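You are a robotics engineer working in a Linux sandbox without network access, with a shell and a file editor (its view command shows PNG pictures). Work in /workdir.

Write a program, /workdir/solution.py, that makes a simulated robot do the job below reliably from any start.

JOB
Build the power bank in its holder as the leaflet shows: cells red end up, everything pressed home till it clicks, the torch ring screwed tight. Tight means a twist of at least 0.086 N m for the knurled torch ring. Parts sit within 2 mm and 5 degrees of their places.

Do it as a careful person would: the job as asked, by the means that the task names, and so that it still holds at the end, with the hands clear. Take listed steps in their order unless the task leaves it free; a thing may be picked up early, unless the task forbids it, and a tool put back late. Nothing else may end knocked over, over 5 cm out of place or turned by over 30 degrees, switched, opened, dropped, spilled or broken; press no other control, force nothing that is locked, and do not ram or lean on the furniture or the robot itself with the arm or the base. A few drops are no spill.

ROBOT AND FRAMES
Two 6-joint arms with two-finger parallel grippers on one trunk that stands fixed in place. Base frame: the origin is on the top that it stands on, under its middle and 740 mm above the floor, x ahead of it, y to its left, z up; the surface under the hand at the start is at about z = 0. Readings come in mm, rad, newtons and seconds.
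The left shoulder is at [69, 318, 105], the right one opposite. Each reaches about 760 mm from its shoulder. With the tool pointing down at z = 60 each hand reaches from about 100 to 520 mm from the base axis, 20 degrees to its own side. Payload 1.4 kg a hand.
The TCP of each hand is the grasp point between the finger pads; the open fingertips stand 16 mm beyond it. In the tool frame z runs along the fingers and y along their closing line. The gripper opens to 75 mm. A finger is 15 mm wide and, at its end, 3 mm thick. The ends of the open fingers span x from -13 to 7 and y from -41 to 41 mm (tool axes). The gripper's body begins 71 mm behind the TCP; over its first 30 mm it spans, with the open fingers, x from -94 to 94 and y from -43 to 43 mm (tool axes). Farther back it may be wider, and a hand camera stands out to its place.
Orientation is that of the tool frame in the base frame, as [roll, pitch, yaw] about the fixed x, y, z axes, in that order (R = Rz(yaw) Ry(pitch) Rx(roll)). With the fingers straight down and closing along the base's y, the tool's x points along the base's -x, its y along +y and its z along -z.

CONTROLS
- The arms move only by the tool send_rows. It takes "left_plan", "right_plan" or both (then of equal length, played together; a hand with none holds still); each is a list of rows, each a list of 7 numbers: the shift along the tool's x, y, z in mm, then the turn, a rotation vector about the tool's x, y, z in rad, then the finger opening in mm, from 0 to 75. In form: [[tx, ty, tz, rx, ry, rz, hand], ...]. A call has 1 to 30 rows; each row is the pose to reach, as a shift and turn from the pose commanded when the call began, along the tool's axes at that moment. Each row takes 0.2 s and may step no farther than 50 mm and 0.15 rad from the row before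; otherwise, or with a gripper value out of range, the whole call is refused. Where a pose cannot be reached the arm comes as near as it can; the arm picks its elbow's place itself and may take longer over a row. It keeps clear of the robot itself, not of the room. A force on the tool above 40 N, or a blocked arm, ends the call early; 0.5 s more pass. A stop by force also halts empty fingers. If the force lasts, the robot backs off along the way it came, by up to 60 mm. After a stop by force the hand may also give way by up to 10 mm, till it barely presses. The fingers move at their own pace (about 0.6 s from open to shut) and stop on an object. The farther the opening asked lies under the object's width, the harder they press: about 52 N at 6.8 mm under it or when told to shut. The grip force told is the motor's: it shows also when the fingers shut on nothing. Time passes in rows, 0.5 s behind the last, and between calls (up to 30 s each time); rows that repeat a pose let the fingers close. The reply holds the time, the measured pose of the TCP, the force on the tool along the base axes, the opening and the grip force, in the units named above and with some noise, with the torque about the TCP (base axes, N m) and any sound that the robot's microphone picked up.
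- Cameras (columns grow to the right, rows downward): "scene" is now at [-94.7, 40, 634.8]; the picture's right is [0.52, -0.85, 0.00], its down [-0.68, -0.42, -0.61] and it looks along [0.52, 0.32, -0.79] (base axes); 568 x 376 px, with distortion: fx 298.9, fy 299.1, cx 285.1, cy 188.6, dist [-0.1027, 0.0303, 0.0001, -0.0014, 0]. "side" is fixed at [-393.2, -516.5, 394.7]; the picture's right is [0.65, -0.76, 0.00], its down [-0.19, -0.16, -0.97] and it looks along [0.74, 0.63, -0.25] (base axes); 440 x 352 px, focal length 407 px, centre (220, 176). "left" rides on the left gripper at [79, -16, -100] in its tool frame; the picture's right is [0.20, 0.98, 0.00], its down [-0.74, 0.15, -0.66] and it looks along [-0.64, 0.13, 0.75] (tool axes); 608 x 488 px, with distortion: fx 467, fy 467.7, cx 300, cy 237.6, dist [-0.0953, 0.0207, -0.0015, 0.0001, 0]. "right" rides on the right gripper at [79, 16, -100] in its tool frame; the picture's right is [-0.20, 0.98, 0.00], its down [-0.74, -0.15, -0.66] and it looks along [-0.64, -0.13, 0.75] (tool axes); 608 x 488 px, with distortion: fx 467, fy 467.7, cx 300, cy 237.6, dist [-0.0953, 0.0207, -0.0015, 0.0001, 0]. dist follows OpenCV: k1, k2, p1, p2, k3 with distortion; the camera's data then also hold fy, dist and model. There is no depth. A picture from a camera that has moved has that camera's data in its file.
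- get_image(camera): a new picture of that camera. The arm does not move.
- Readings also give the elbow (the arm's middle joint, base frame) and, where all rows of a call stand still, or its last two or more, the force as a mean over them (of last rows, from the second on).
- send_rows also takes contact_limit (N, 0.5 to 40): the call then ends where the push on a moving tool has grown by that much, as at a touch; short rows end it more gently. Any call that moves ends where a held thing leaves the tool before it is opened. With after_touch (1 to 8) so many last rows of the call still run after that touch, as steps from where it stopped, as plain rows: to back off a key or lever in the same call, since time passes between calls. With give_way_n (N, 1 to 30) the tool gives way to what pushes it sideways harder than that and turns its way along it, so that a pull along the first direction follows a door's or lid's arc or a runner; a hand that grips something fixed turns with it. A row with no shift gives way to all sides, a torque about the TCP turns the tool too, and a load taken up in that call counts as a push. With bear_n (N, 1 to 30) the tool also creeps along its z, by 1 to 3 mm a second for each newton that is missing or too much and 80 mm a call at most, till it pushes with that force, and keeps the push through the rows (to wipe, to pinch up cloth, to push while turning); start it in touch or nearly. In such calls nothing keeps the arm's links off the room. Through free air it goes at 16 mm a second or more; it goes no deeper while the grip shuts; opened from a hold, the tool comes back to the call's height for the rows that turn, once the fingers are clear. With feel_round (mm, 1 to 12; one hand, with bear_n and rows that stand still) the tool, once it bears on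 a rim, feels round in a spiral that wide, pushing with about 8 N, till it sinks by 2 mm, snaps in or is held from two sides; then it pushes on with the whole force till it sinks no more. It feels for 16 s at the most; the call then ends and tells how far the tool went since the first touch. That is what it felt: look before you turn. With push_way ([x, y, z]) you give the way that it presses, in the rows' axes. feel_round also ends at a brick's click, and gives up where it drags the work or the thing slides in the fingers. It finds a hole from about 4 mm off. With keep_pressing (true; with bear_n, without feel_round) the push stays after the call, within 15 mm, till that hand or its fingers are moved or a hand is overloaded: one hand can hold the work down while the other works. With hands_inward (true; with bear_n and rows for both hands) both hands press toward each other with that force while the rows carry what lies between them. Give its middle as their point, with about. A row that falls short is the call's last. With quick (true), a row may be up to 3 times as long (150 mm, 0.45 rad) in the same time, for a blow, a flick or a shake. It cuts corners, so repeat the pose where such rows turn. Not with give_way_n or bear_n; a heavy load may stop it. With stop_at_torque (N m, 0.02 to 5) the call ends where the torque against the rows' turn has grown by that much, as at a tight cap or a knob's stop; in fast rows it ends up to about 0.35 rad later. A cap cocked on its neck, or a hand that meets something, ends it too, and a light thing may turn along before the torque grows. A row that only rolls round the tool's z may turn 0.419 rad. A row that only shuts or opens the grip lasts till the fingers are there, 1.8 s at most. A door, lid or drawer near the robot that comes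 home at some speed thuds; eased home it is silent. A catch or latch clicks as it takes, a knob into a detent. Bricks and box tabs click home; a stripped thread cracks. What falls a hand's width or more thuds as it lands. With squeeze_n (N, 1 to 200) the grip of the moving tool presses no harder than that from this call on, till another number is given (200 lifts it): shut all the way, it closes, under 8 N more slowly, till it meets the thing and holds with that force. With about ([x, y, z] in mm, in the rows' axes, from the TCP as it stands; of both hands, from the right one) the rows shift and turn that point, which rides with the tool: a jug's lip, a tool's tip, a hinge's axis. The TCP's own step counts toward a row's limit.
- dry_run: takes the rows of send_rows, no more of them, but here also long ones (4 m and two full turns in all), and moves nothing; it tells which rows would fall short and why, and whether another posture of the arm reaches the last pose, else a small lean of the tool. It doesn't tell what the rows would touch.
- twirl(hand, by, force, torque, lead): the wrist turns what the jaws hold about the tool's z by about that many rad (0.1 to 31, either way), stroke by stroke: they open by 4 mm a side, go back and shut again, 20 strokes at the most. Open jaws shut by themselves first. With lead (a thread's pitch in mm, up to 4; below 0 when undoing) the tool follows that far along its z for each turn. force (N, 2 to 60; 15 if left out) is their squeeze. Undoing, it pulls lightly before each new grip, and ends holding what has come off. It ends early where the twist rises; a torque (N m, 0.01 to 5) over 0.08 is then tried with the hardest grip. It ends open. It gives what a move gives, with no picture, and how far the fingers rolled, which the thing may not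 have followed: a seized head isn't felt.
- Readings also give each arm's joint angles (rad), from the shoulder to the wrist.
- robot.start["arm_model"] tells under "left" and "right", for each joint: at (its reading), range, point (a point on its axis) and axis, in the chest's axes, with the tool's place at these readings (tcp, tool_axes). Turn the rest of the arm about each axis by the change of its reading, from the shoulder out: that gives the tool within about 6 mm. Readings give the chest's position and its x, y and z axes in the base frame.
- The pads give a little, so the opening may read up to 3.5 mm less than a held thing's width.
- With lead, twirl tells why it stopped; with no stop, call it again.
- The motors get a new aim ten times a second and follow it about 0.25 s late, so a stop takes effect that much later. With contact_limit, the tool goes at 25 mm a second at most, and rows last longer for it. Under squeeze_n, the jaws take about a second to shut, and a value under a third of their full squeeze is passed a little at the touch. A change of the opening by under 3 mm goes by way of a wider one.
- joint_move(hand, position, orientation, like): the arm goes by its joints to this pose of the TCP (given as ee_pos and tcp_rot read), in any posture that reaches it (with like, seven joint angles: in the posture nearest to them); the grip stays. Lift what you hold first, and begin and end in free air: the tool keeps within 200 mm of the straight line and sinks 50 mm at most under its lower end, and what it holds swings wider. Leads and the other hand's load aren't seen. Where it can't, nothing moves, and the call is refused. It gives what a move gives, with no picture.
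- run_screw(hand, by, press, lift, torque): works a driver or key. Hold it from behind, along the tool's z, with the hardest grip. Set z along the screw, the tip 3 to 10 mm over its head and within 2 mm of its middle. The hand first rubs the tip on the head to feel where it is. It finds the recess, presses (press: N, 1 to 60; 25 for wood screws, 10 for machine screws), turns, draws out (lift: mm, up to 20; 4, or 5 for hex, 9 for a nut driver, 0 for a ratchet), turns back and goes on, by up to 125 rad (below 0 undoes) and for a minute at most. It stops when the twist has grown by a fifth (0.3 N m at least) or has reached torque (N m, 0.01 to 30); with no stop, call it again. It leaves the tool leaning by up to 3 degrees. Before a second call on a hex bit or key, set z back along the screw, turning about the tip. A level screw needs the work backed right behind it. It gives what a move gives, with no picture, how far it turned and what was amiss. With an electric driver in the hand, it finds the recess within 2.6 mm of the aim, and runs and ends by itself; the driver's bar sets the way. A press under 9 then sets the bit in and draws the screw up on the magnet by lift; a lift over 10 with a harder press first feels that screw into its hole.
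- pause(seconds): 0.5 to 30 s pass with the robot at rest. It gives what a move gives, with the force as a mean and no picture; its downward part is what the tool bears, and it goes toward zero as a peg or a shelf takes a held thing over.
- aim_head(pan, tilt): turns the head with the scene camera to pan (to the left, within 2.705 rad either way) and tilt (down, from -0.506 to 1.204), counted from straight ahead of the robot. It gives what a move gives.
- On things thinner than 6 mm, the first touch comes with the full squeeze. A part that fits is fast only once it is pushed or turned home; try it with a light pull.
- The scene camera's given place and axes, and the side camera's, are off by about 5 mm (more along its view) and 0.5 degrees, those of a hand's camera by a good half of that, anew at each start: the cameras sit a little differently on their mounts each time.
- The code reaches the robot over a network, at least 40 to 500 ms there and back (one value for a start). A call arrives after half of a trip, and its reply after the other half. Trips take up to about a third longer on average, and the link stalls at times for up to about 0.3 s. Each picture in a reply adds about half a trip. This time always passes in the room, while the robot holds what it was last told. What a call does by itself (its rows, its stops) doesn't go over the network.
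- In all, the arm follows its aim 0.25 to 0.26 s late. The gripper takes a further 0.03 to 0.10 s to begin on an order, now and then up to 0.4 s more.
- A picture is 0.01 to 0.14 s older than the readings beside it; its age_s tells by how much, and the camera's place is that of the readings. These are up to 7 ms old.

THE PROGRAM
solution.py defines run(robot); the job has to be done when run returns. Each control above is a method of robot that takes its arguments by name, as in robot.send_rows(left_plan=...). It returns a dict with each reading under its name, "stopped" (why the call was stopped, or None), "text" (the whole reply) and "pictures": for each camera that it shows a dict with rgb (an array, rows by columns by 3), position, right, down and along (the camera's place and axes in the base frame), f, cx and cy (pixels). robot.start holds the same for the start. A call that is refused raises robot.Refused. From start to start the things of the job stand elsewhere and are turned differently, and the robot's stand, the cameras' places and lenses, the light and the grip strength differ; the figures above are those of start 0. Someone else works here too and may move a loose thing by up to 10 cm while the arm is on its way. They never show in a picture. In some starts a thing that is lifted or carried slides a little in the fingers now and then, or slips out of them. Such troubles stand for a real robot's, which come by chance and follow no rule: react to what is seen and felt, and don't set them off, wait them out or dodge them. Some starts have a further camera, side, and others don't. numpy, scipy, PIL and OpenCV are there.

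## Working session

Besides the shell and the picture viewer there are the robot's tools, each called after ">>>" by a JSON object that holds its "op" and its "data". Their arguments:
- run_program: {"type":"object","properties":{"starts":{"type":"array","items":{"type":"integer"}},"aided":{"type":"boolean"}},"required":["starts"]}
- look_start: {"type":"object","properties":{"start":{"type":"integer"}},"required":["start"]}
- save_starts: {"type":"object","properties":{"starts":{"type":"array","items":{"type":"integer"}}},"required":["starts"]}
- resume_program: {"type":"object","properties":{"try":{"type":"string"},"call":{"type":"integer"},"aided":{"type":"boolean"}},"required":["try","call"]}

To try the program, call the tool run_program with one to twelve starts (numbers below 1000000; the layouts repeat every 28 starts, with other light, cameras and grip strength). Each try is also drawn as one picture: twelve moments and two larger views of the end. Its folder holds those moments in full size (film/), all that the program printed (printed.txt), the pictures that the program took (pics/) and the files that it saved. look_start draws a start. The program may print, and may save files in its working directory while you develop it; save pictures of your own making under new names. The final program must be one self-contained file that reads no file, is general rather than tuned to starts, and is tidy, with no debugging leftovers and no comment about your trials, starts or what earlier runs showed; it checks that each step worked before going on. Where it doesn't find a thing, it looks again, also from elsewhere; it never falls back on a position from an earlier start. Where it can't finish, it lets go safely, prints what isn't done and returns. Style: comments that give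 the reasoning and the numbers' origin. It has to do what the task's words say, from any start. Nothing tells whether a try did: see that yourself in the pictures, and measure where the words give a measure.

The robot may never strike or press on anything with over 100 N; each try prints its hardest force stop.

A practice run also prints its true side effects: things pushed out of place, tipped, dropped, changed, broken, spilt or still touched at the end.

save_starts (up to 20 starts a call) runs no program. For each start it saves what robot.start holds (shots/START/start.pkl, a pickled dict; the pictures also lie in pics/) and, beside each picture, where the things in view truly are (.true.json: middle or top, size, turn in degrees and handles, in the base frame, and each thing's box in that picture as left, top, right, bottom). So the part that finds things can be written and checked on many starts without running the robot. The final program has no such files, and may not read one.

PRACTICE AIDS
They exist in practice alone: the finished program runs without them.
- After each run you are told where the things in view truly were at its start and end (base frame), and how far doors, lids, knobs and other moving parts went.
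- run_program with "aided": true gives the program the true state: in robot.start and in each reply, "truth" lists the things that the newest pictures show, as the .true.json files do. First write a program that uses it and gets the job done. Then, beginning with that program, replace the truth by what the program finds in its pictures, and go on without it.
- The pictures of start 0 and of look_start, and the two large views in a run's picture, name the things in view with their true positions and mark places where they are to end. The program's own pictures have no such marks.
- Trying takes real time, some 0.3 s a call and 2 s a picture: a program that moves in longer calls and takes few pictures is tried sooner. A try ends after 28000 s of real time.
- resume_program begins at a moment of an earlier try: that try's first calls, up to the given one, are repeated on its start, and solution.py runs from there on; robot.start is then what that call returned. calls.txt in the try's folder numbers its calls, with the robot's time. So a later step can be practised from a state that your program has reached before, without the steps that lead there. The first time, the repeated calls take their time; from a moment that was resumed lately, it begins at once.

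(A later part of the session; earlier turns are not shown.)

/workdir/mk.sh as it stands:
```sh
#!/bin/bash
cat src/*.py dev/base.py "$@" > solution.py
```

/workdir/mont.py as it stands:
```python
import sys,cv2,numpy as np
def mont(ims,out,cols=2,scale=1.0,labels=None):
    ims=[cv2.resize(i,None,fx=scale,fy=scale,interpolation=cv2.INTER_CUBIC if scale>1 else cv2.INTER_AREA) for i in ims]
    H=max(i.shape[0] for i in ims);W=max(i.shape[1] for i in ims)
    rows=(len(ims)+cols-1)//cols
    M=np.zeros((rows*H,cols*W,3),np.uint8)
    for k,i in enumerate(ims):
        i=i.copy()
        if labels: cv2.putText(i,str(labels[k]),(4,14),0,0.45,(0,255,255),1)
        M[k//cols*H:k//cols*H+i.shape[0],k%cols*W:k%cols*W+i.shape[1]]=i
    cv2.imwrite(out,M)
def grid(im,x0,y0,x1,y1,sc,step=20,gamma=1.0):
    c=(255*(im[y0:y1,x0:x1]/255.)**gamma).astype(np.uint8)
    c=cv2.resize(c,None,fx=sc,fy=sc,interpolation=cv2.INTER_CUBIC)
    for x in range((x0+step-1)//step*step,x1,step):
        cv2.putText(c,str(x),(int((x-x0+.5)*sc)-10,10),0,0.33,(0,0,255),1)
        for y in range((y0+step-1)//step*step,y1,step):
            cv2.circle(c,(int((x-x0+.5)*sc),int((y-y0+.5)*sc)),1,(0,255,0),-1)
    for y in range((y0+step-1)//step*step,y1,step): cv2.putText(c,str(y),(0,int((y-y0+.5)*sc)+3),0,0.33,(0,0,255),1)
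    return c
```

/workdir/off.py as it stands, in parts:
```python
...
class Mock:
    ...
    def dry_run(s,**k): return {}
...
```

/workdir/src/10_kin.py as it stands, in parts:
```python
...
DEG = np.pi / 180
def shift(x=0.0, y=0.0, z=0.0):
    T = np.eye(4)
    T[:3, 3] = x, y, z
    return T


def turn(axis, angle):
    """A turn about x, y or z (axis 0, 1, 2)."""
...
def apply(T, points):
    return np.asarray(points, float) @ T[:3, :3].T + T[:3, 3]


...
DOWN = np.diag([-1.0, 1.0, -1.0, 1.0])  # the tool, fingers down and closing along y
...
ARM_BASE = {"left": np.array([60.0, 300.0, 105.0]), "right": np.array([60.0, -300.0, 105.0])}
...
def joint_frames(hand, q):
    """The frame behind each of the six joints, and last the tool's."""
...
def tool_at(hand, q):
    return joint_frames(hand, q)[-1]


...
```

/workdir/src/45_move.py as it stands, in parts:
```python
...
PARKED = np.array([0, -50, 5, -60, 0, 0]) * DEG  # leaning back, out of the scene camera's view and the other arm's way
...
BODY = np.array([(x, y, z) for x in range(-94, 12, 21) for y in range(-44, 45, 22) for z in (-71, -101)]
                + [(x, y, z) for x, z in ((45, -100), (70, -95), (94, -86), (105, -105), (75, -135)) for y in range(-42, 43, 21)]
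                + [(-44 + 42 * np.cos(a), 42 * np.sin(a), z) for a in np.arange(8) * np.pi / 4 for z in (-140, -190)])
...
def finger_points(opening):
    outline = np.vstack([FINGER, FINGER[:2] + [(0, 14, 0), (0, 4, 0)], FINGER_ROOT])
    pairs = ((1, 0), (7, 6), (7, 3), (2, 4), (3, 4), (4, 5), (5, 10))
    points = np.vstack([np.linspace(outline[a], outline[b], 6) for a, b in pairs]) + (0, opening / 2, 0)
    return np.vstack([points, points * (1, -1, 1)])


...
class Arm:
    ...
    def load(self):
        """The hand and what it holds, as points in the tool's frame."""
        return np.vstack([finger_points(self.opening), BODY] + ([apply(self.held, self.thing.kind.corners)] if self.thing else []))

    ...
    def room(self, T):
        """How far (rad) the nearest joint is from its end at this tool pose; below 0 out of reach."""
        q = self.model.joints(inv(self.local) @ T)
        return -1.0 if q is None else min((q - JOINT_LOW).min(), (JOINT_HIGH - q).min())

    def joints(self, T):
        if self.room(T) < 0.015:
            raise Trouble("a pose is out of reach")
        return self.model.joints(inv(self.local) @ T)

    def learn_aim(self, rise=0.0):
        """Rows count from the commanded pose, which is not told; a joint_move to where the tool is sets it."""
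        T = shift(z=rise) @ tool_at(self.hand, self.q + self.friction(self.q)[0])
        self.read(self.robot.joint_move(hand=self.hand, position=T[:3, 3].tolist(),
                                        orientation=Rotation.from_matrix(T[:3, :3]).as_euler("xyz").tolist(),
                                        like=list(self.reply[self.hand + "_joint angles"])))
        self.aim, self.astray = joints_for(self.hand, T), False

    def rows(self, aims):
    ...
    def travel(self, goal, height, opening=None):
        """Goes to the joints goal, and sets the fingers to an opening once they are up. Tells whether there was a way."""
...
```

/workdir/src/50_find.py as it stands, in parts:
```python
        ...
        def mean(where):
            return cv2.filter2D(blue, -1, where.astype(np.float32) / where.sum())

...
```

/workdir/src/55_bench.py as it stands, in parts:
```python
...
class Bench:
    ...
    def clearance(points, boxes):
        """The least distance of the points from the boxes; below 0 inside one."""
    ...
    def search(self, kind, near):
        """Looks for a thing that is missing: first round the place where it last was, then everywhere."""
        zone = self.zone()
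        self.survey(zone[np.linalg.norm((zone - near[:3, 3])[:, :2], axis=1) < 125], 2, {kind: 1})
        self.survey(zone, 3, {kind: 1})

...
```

View /workdir/v/a.png

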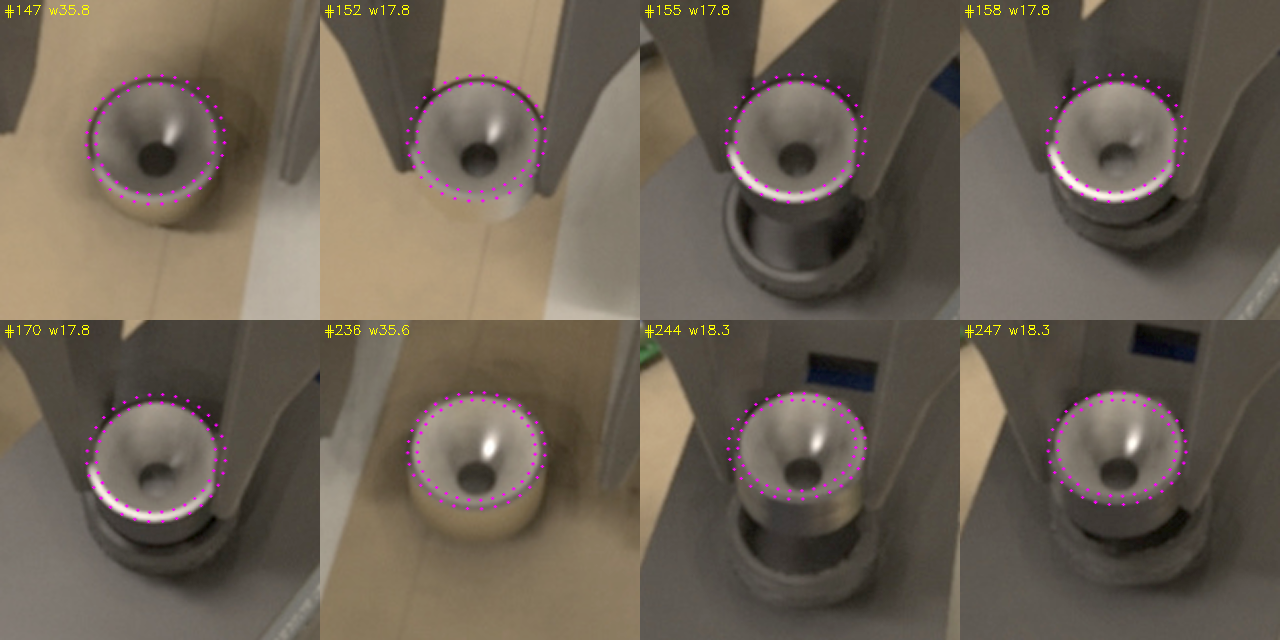

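```bash
cd /workdir
cat t16.py; sed -n 60,143p src/10_kin.py; cat dev/s2.py; ls runs/*/things.pkl | tr '\n' ' '
```

```text
from off import *
import sys
def setup(f):
    H,th=pickle.load(open(f,'rb'));b=bench(H,Job);b.things=[Thing(next(k for k in KINDS if k.name==n),T) for n,T in th]
    if b.arms[1].outward(H)[1]>540: del b.arms[1]
    b.busy=b.arms[0];b.survey=lambda *a:0;b.take_stock();return b
if __name__=='__main__':
 for f in sys.argv[1:]:
    b=setup(f);o=[];t=time.time()
    for step in STEPS:
        pl=b.places(step);goals=[b.holder@p@shift(z=step.entries[0]-step.seat) for p in pl]
        op=[(th,b.grips(th,goals)) for th in b.known(step.kind)];op.sort(key=lambda p:p[1][0].cost if p[1] else 50)
        if op:
            th,g=op[0];b.things.remove(th)
            if g: o.append(f"{step.kind.name[:3]}:{g[0].cost:.0f}{g[0].arm.hand[0]}")
            else:
                sp=b.free_spots(th);sp=list(itertools.islice((s for s in sp[:150] if any(g.cost<6 for g in b.grips(Thing(th.kind,s),goals))),20));g=b.grips(th,b.turnings(th.kind,sp),True)
                o.append(f"{step.kind.name[:3].upper()}({th.pose[0,3]:.0f},{th.pose[1,3]:.0f}) spots {len(sp)} "+(f"{g[0].cost:.0f}" if g else 'NONE'))
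        else: o.append('MISSING '+step.kind.name)
        b.built.append(Thing(step.kind,pl[0]))
    print(f[-22:-4],round(time.time()-t),' '.join(o))
    """The level distance between two poses."""
    return np.linalg.norm((T - U)[:2, 3])


def yaw_of(T):
    return np.arctan2(T[1, 0], T[0, 0])


def tilt_of(T):
    return np.arccos(np.clip(abs(T[2, 2]), 0, 1))


def wrap(angle, period=2 * np.pi):
    return (angle + period / 2) % period - period / 2


DOWN = np.diag([-1.0, 1.0, -1.0, 1.0])  # the tool, fingers down and closing along y

# ----------------------------------------------------------------------------
# The arm. Link lengths and joint ranges are those of robot.start["arm_model"].
# Joint angles here count from the posture with the upper arm upright, the
# forearm level and the fingers down, with the same signs for both arms.
# ----------------------------------------------------------------------------
ARM_BASE = {"left": np.array([60.0, 300.0, 105.0]), "right": np.array([60.0, -300.0, 105.0])}
JOINT_AXIS = (2, 1, 1, 1, 0, 2)
LINKS = (shift(20, 0, 0), shift(0, 0, 264), shift(245, 0, 60), shift(0, 0, -74), np.eye(4),
         shift(-44, 0, -166.3) @ DOWN)
JOINT_LOW = np.array([-2.58, -1.535, -1.535, -3.106, -1.535, -2.059])
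JOINT_HIGH = np.array([2.58, 2.059, 1.483, -0.035, 1.535, 2.059])


def joint_frames(hand, q):
    """The frame behind each of the six joints, and last the tool's."""
    T = shift(*ARM_BASE[hand])
    frames = []
    for axis, angle, link in zip(JOINT_AXIS, q, LINKS):
        T = T @ turn(axis, angle)
        frames.append(T)
        T = T @ link
    return frames + [T]


def tool_at(hand, q):
    return joint_frames(hand, q)[-1]


def joints_for(hand, T):
    """The elbow-up joint angles for a tool pose, or None beyond the arm's length."""
    W = T @ inv(LINKS[5])
    p = W[:3, 3] - ARM_BASE[hand]
    q1 = np.arctan2(p[1], p[0])
    R = (turn(2, -q1) @ W)[:3, :3]
    pitch = np.arctan2(R[0, 2], R[2, 2])
    q5 = -np.arcsin(np.clip(R[1, 2], -1, 1))
    q6 = np.arctan2(R[1, 0], R[1, 1])
    r = np.hypot(p[0], p[1]) - 20 + 74 * np.sin(pitch)
    z = p[2] + 74 * np.cos(pitch)
    upper, fore = 264.0, np.hypot(245, 60)
    c = (r * r + z * z - upper ** 2 - fore ** 2) / (2 * upper * fore)
    if abs(c) > 0.985:
        return None
    elbow = np.arccos(c)
    q2 = np.arctan2(r, z) - np.arctan2(fore * np.sin(elbow), upper + fore * c)
    q3 = elbow - np.arctan2(245, 60)
    return np.array([q1, q2, q3, pitch - q2 - q3, q5, q6])


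def joint_room(hand, T):
    """How far (rad) the nearest joint is from its end at this tool pose; below 0 out of reach."""
    q = joints_for(hand, T)
    return -1.0 if q is None else min((q - JOINT_LOW).min(), (JOINT_HIGH - q).min())


def read_pose(reply, hand):
    T = shift(*reply[hand + "_ee_pos"])
    T[:3, :3] = Rotation.from_euler("xyz", reply[hand + "_tcp_rot"]).as_matrix()
    return T


def read_joints(reply, hand):
    a = reply[hand + "_joint angles"]
    s = 1 if hand == "left" else -1
    return np.array([-s * a[0], a[1], a[3] - np.pi / 2, a[4] - np.pi / 2, s * (a[5] - np.pi / 2), s * a[6]])

import re
def main(robot):
    b=Bench(robot);arm=b.arms[0];arm.learn_aim(15)
    b.arms[1].learn_aim(15);b.arms[1].travel(PARKED,95)
    def P(r,z,yaw,pitch,sw=0): return shift(60,300)@turn(2,sw*DEG)@shift(r,0,z)@turn(2,yaw*DEG)@turn(1,-pitch*DEG)@shift(z=16.6)@DOWN
    arm.travel(arm.joints(P(300,130,0,0)),95)
    def first(vals,poses,pre=()):
        ok=[(v,T) for v,T in zip(vals,poses) if arm.room(T)>.02]
        if not ok: return 'X'
        r=robot.r.dry_run(**arm.rows([arm.joints(T) for T in pre]+[arm.joints(T) for v,T in ok]))
        k=[k for k in r if 'fall short' in k]
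        if not k: return f'ok{ok[-1][0]}'
        s=str(r[k[0]]);n=int(re.search(r'\d+',s)[0])-1-len(pre);why.add(re.sub(r'[\d.]+','N',s)[:150]);return f'{ok[max(n,0)][0]}'+('b' if 'body' in s else 'i' if 'itself' in s else '?')
    why=set();R=range(260,39,-10)
    for pitch in(-15,0,15):
        for z in(4,60,120):
            print('pitch',pitch,'z',z,[first(R,[P(r,z,yaw,pitch) for r in R]) for yaw in(-130,-90,-60,-30,0,30,60,90,130)])
    S=range(-60,-150,-5)
    for z in(60,130):
        for r in(110,160,210,260,320):
            print('z',z,'r',r,[first(S,[P(r,z,yaw,0,s) for s in S],[P(r,z,yaw,0,s) for s in(0,-15,-30,-45)]) if arm.room(P(r,z,yaw,0))>.02 else 'X' for yaw in(-110,-60,0,60,110)])
    print(list(why)[:6])
runs/023_start0/things.pkl runs/023_start27/things.pkl runs/023_start3/things.pkl runs/025_start0/things.pkl runs/025_start3/things.pkl runs/025_start4/things.pkl runs/026_start0/things.pkl runs/026_start3/things.pkl runs/026_start8/things.pkl 
```

```bash
cd /workdir && cat > dev/s3.py <<'E'

def main(robot):
    b=Bench(robot)
    for arm in b.arms: arm.learn_aim(15);arm.travel(PARKED,95)
    arm=b.arms[robot.start["head pan, tilt"][0]<0.2]
    rng=np.random.default_rng(int(abs(robot.start['left_ee_pos'][0])*10));out=[]
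    def P(r,z,yaw,lean,side,sw): return shift(*ARM_BASE[arm.hand][:2])@turn(2,sw*DEG)@shift(r,0,z)@turn(1,-lean*DEG)@turn(0,side*DEG)@turn(2,yaw*DEG)@shift(z=16.6)@DOWN
    arm.travel(arm.joints(P(300,130,0,0,0,0)),95);arm.opening=30
    t=time.time()
    while len(out)<900 and time.time()-t<240:
        near=rng.random()<.7
        v=[rng.uniform(50,160) if near else rng.uniform(130,380),rng.choice([3,58,100]),rng.uniform(-150,150),rng.uniform(-40,10),rng.uniform(-30,30),rng.uniform(-100,100) if near else rng.uniform(60,110)*(1 if arm.hand=='right' else -1)]
        T=P(*v)
        if arm.room(T)<.03: continue
        q=arm.joints(T)
        try: r=robot.r.dry_run(**arm.rows([arm.q+(q-arm.q)*np.array([a,c,c,a,a,a]) for a,c in((.3,0),(.6,0),(.8,.5),(1,1))]))
        except Exception as e: continue
        out.append((arm.hand,v,q,[str(r[k]) for k in r if 'fall short' in k]))
    pickle.dump(out,open('dry.pkl','wb'));print(len(out),sum(not o[3] for o in out))
E
./mk.sh dev/s3.py
```

```text
(no output)
```

>>> {"op": "run_program", "data": {"starts": [0,1,3], "aided": true}}

```text
start 0: the program ran to its end; ended at 213 s after 892 calls; force stops 0; side effects: none; picture: runs/027_start0/film.png
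truly, at the start (base frame, mm): blue contact plate middle [378.0, 539.0, 13.0], turned -83.0 degrees; red contact plate middle [451.0, 546.0, 13.0], turned -87.0 degrees; torch reflector middle [549.0, 168.0, 5.0], turned 77.0 degrees; grey cell spacer middle [184.0, 348.0, 5.0], turned -113.0 degrees; lithium cell middle [266.0, 230.0, 33.0], turned 7.0 degrees; lithium cell middle [261.0, 136.0, 37.0], turned -43.0 degrees; lithium cell middle [261.0, 96.0, 37.0], turned 4.0 degrees; lithium cell middle [261.0, 56.0, 37.0], turned 51.0 degrees; lithium cell middle [160.0, -40.0, 33.0], turned -10.0 degrees; lithium cell middle [404.0, 355.0, 33.0], turned 62.0 degrees; lithium cell middle [362.0, 174.0, 37.0], turned 68.0 degrees; lithium cell middle [373.0, 136.0, 37.0], turned 115.0 degrees; lithium cell middle [385.0, 97.0, 37.0], turned 162.0 degrees; lithium cell middle [396.0, 59.0, 37.0], turned -151.0 degrees; orange cell spacer middle [156.0, 134.0, 8.0], turned 58.0 degrees; power bank board middle [198.0, 473.0, 7.0], turned 143.0 degrees
truly, at the end (base frame, mm): blue contact plate middle [378.0, 539.0, 13.0], turned -83.0 degrees; red contact plate middle [451.0, 546.0, 13.0], turned -87.0 degrees; torch reflector middle [549.0, 168.0, 5.0], turned 77.0 degrees; grey cell spacer middle [184.0, 348.0, 5.0], turned -113.0 degrees; lithium cell middle [266.0, 230.0, 33.0], turned 7.0 degrees; lithium cell middle [261.0, 136.0, 37.0], turned -43.0 degrees; lithium cell middle [261.0, 96.0, 37.0], turned 4.0 degrees; lithium cell middle [261.0, 56.0, 37.0], turned 51.0 degrees; lithium cell middle [160.0, -40.0, 33.0], turned -10.0 degrees; lithium cell middle [404.0, 355.0, 33.0], turned 62.0 degrees; lithium cell middle [362.0, 174.0, 37.0], turned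 68.0 degrees; lithium cell middle [373.0, 136.0, 37.0], turned 115.0 degrees; lithium cell middle [385.0, 97.0, 37.0], turned 162.0 degrees; lithium cell middle [396.0, 59.0, 37.0], turned -151.0 degrees; orange cell spacer middle [156.0, 134.0, 8.0], turned 58.0 degrees; power bank board middle [198.0, 473.0, 7.0], turned 143.0 degrees
884 441

start 1: the program ran to its end; ended at 294 s after 684 calls; force stops 0; side effects: none; picture: runs/027_start1/film.png
truly, at the start (base frame, mm): blue contact plate middle [361.0, 130.0, 13.0], turned -88.0 degrees; red contact plate middle [435.0, 130.0, 13.0], turned -92.0 degrees; torch reflector middle [240.0, -418.0, 5.0], turned 93.0 degrees; grey cell spacer middle [158.0, 170.0, 5.0], turned -150.0 degrees; lithium cell middle [192.0, -175.0, 37.0], turned -97.0 degrees; lithium cell middle [187.0, -215.0, 37.0], turned -50.0 degrees; lithium cell middle [183.0, -255.0, 37.0], turned -3.0 degrees; lithium cell middle [178.0, -295.0, 37.0], turned 44.0 degrees; lithium cell middle [345.0, -349.0, 33.0], turned -7.0 degrees; lithium cell middle [367.0, -146.0, 33.0], turned 91.0 degrees; lithium cell middle [255.0, -217.0, 37.0], turned 59.0 degrees; lithium cell middle [261.0, -257.0, 37.0], turned 106.0 degrees; lithium cell middle [267.0, -296.0, 37.0], turned 153.0 degrees; lithium cell middle [273.0, -336.0, 37.0], turned -160.0 degrees; orange cell spacer middle [419.0, -235.0, 8.0], turned -94.0 degrees; power bank board middle [192.0, 29.0, 7.0], turned -39.0 degrees
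truly, at the end (base frame, mm): blue contact plate middle [361.0, 130.0, 13.0], turned -88.0 degrees; red contact plate middle [435.0, 130.0, 13.0], turned -92.0 degrees; torch reflector middle [240.0, -418.0, 5.0], turned 93.0 degrees; grey cell spacer middle [158.0, 170.0, 5.0], turned -150.0 degrees; lithium cell middle [192.0, -175.0, 37.0], turned -97.0 degrees; lithium cell middle [187.0, -215.0, 37.0], turned -50.0 degrees; lithium cell middle [183.0, -255.0, 37.0], turned -3.0 degrees; lithium cell middle [178.0, -295.0, 37.0], turned 44.0 degrees; lithium cell middle [345.0, -349.0, 33.0], turned -7.0 degrees; lithium cell middle [367.0, -146.0, 33.0], turned 91.0 degrees; lithium cell middle [255.0, -217.0, 37.0], turned 59.0 degrees; lithium cell middle [261.0, -257.0, 37.0], turned 106.0 degrees; lithium cell middle [267.0, -296.0, 37.0], turned 153.0 degrees; lithium cell middle [273.0, -336.0, 37.0], turned -160.0 degrees; orange cell spacer middle [419.0, -235.0, 8.0], turned -94.0 degrees; power bank board middle [192.0, 29.0, 7.0], turned -39.0 degrees
676 332

start 3: the program ran to its end; ended at 101 s after 908 calls; force stops 0; side effects: none; picture: runs/027_start3/film.png
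truly, at the start (base frame, mm): blue contact plate middle [361.0, 530.0, 13.0], turned -88.0 degrees; red contact plate middle [435.0, 530.0, 13.0], turned -92.0 degrees; torch reflector middle [509.0, 237.0, 5.0], turned -67.0 degrees; grey cell spacer middle [201.0, 658.0, 5.0], turned 93.0 degrees; lithium cell middle [245.0, 256.0, 37.0], turned -106.0 degrees; lithium cell middle [234.0, 217.0, 37.0], turned -59.0 degrees; lithium cell middle [223.0, 179.0, 37.0], turned -12.0 degrees; lithium cell middle [212.0, 141.0, 37.0], turned 35.0 degrees; lithium cell middle [189.0, 0.0, 33.0], turned -125.0 degrees; lithium cell middle [227.0, 347.0, 33.0], turned 68.0 degrees; lithium cell middle [367.0, 142.0, 33.0], turned 90.0 degrees; lithium cell middle [314.0, 92.0, 37.0], turned 94.0 degrees; lithium cell middle [311.0, 52.0, 37.0], turned 141.0 degrees; lithium cell middle [308.0, 12.0, 37.0], turned -172.0 degrees; orange cell spacer middle [430.0, 196.0, 8.0], turned -75.0 degrees; power bank board middle [169.0, 434.0, 7.0], turned -98.0 degrees
truly, at the end (base frame, mm): blue contact plate middle [361.0, 530.0, 13.0], turned -88.0 degrees; red contact plate middle [435.0, 530.0, 13.0], turned -92.0 degrees; torch reflector middle [509.0, 237.0, 5.0], turned -67.0 degrees; grey cell spacer middle [201.0, 658.0, 5.0], turned 93.0 degrees; lithium cell middle [245.0, 256.0, 37.0], turned -106.0 degrees; lithium cell middle [234.0, 217.0, 37.0], turned -59.0 degrees; lithium cell middle [223.0, 179.0, 37.0], turned -12.0 degrees; lithium cell middle [212.0, 141.0, 37.0], turned 35.0 degrees; lithium cell middle [189.0, 0.0, 33.0], turned -125.0 degrees; lithium cell middle [227.0, 347.0, 33.0], turned 68.0 degrees; lithium cell middle [367.0, 142.0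, 33.0], turned 90.0 degrees; lithium cell middle [314.0, 92.0, 37.0], turned 94.0 degrees; lithium cell middle [311.0, 52.0, 37.0], turned 141.0 degrees; lithium cell middle [308.0, 12.0, 37.0], turned -172.0 degrees; orange cell spacer middle [430.0, 196.0, 8.0], turned -75.0 degrees; power bank board middle [169.0, 434.0, 7.0], turned -98.0 degrees
900 416
```

```bash
cd /workdir && cat > t21.py <<'E'
from off import *
import re,collections
D=sum([pickle.load(open(f,'rb')) for f in glob.glob('runs/027*/dry.pkl')],[])
print(collections.Counter(re.sub(r'[\d.]+','N',' '.join(d[3]))[:170] for d in D).most_common(4))
rows=[]
for hand,v,q,why in D:
    w=' '.join(why);T=tool_at(hand,q);P=apply(T,BODY);F=apply(T,finger_points(30));fr=joint_frames(hand,q)
    base=[(shift(*ARM_BASE[hand][:2]),(100,100,140))]
    rows.append([0 if not why else 2 if 'body' in w else 1,Bench.clearance(P,base),Bench.clearance(F,base),Bench.clearance(P,[(fr[1],(70,70,264))]),Bench.clearance(P,[(shift(10,0)@turn(1,-.2),(70,70,700))]),hand=='left',*v,int(re.search(r'\d+',w)[0]) if why else 4])
R=np.array(rows,float);pickle.dump((D,R),open('dry.pkl','wb'))
m=(R[:,0]!=2)&(R[:,-1]==4)
for nm,c in(('base',R[:,1]),('min',R[:,1:4].min(1))):
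  print(nm,[(a,f"{(R[m&(c>=a)&(c<a+10),0]==0).mean():.2f}") for a in range(-30,80,10)])
m=(R[:,0]!=1)&(R[:,-1]==4);c=R[:,4]
print('post',[(a,f"{(R[m&(c>=a)&(c<a+10),0]==0).mean():.2f}") for a in range(-30,100,10)])
for z in(3,58):
  for r0 in range(50,140,15):
    m=(R[:,7]==z)&(R[:,6]>=r0)&(R[:,6]<r0+15);ok=m&(R[:,0]==0)
    print(z,r0,m.sum(),ok.sum(),'lean',np.percentile(R[ok,9],[50,90,100]) if ok.any() else '','yaw',np.percentile(R[ok,8]*(2*R[ok,5]-1),[0,10,50,90,100]) if ok.any() else '')
E
python3 t21.py 2>&1 | grep -v Warn
```

```text
[('', 1189), ("row N (row N: the arm would meet the robot's body; short by N mm and N rad; no clear posture reaches the last pose from here)", 734), ("row N (row N: the arm would meet the robot's body; short by N mm and N rad; no clear posture reaches the last pose from here; it does with the tool turned by [-N, N, N] r", 139), ("row N (row N: the arm would meet the robot's body; short by N mm and N rad; no clear posture reaches the last pose from here; it does with the tool turned by [-N, N, -N] ", 79)]
base [(-30, '1.00'), (-20, '1.00'), (-10, '1.00'), (0, '1.00'), (10, '1.00'), (20, '1.00'), (30, '1.00'), (40, '1.00'), (50, '1.00'), (60, '1.00'), (70, '1.00')]
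min [(-30, '1.00'), (-20, '1.00'), (-10, '1.00'), (0, '1.00'), (10, '1.00'), (20, '1.00'), (30, '1.00'), (40, '1.00'), (50, '1.00'), (60, '1.00'), (70, '1.00')]
post [(-30, '0.04'), (-20, '0.16'), (-10, '0.36'), (0, '0.40'), (10, '0.57'), (20, '0.70'), (30, '0.59'), (40, '0.79'), (50, '0.65'), (60, '0.72'), (70, '0.64'), (80, '0.61'), (90, '0.65')]
3 50 105 2 lean [-25.32 -22.37 -21.63] yaw [ 1.42  3.41 11.38 19.36 21.35]
3 65 125 8 lean [-32.84 -22.83 -18.35] yaw [-57.69 -43.31   9.04  38.73  49.38]
3 80 108 13 lean [-28.14 -13.31  -1.92] yaw [-58.9  -50.87  43.09  99.44 111.79]
3 95 118 32 lean [-25.06  -7.24   0.12] yaw [-111.2   -73.71    6.9    73.77  128.16]
3 110 93 46 lean [-26.09  -3.52   6.01] yaw [-86.54 -51.96  14.17  69.87 100.7 ]
3 125 145 79 lean [-22.08   0.81   9.84] yaw [-139.76  -97.85  -11.44   92.53  136.26]
58 50 85 3 lean [-21.12 -19.08 -18.56] yaw [ 4.77  6.66 14.2  27.73 31.11]
58 65 87 4 lean [-15.93 -15.32 -15.31] yaw [-27.02 -25.04 -14.21  16.23  26.62]
58 80 102 20 lean [-30.39 -15.89   3.17] yaw [-55.39 -46.68  -4.86  33.57  49.46]
58 95 113 54 lean [-23.27 -11.93   3.14] yaw [-87.7  -54.57   2.76  71.99 119.87]
58 110 110 69 lean [-17.1   -1.17   9.05] yaw [-112.37  -92.1   -11.63   75.83  107.09]
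58 125 100 83 lean [-10.34   4.42   9.4 ] yaw [-129.48  -84.93    8.27   97.27  125.74]
```

```bash
cd /workdir && cat > t22.py <<'E'
from off import *
from scipy.optimize import minimize,differential_evolution
D,R=pickle.load(open('dry.pkl','rb'))
keep_=[i for i,d in enumerate(D) if R[i,-1]==4 or 'no clear' in ' '.join(d[3])];D=[D[i] for i in keep_];R=R[keep_];ok=R[:,0]==0
m=R[:,4]>70
for nm,c in(('base',R[:,1]),('min',R[:,1:4].min(1))):
  print(nm,[(a,f"{ok[m&(c>=a)&(c<a+10)].mean():.2f}") for a in range(-30,80,10)])
m=R[:,1:4].min(1)>50;c=R[:,4]
print('post',[(a,f"{ok[m&(c>=a)&(c<a+10)].mean():.2f}") for a in range(-30,100,10)])
# spheres on the tool against the base's axis
T=np.array([tool_at(d[0],d[2]) for d in D]);s=np.array([1 if d[0]=='left' else -1 for d in D]);B=np.c_[60+0*s,300*s]
m=R[:,4]>70
def gap(p):
    g=[]
    for x,y,z,r in p[1:].reshape(-1,4):
        c=T[:,:3,0]*x+T[:,:3,1]*(y*s)[:,None]+T[:,:3,2]*z+T[:,:3,3]
        g.append(np.hypot(np.linalg.norm(c[:,:2]-B,axis=1),np.maximum(c[:,2]-p[0],0))-r)
    return np.min(g,0)
p=np.array([120,-60,30,-90,90,-60,-30,-90,90,80,-16,-110,90,-44,0,-180,90,0,0,-10,55.]);p0=p.copy()
for w in(8,4,2): p=minimize(lambda p:np.logaddexp(0,-gap(p)[m]*(2*ok[m]-1)/w).sum()+((p-p0)**2).sum()/900,p).x
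print(p[0],p[1:].reshape(-1,4),((gap(p)>0)==ok)[m].mean())
E
python3 t22.py 2>&1 | grep -v "Warn\|ret ="
```

```text
base [(-30, '0.06'), (-20, '0.09'), (-10, '0.10'), (0, '0.16'), (10, '0.23'), (20, '0.30'), (30, '0.59'), (40, '0.68'), (50, '0.86'), (60, '0.89'), (70, '0.99')]
min [(-30, '0.09'), (-20, '0.12'), (-10, '0.29'), (0, '0.45'), (10, '0.55'), (20, '0.54'), (30, '0.83'), (40, '0.82'), (50, '0.92'), (60, '0.94'), (70, '1.00')]
post [(-30, '0.04'), (-20, '0.18'), (-10, '0.39'), (0, '0.39'), (10, '0.61'), (20, '0.77'), (30, '0.68'), (40, '0.94'), (50, '0.93'), (60, '0.92'), (70, '0.93'), (80, '0.97'), (90, '1.00')]
91.6846170248174 [[ -21.91   28.32  -75.52  119.71]
 [ -29.78   -2.05  -65.55  139.18]
 [  83.76  -18.44  -71.32   74.13]
 [ -44.      0.   -180.     90.  ]
 [ -11.75   17.37   19.99   87.43]] 0.9110096976611524
```

```bash
cd /workdir && find . -name "*.pkl" -not -path "./runs/*" -not -path "./shots/*" | head -50 | tr '\n' ' '; ls runs | tr '\n' ' '; du -sh runs; df -h . | tail -1; nproc
```

```text
./sight.pkl ./dry.pkl ./v/det_021_start33.pkl ./v/things_021_start33.pkl ./v/things_021_start55.pkl ./v/things_021_start30.pkl ./v/things_020_start1.pkl ./v/things_020_start24.pkl ./v/things_021_start44.pkl ./v/det_020_start24.pkl ./fit9.pkl ./cal1.pkl 003_start0 004_start0 004_start1 004_start2 005_start0 005_start2 006_start2 007_start0 007_start1 007_start11 007_start13 007_start14 007_start16 007_start18 007_start20 007_start23 007_start24 007_start26 007_start5 008_start0 009_start0 010_start0 011_start0 012_start0 013_start0 014_start0 015_start0 016_start0 017_start0 018_start0 019_start0 020_start1 020_start16 020_start24 021_start30 021_start33 021_start42 021_start44 021_start54 021_start55 022_start16 023_start0 023_start27 023_start3 024_start0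 024_start27 024_start3 025_start0 025_start3 025_start4 026_start0 026_start3 026_start8 027_start0 027_start1 027_start3 1.7G	runs
/dev/vda        252G  3.3G   78G   4% /
2
```

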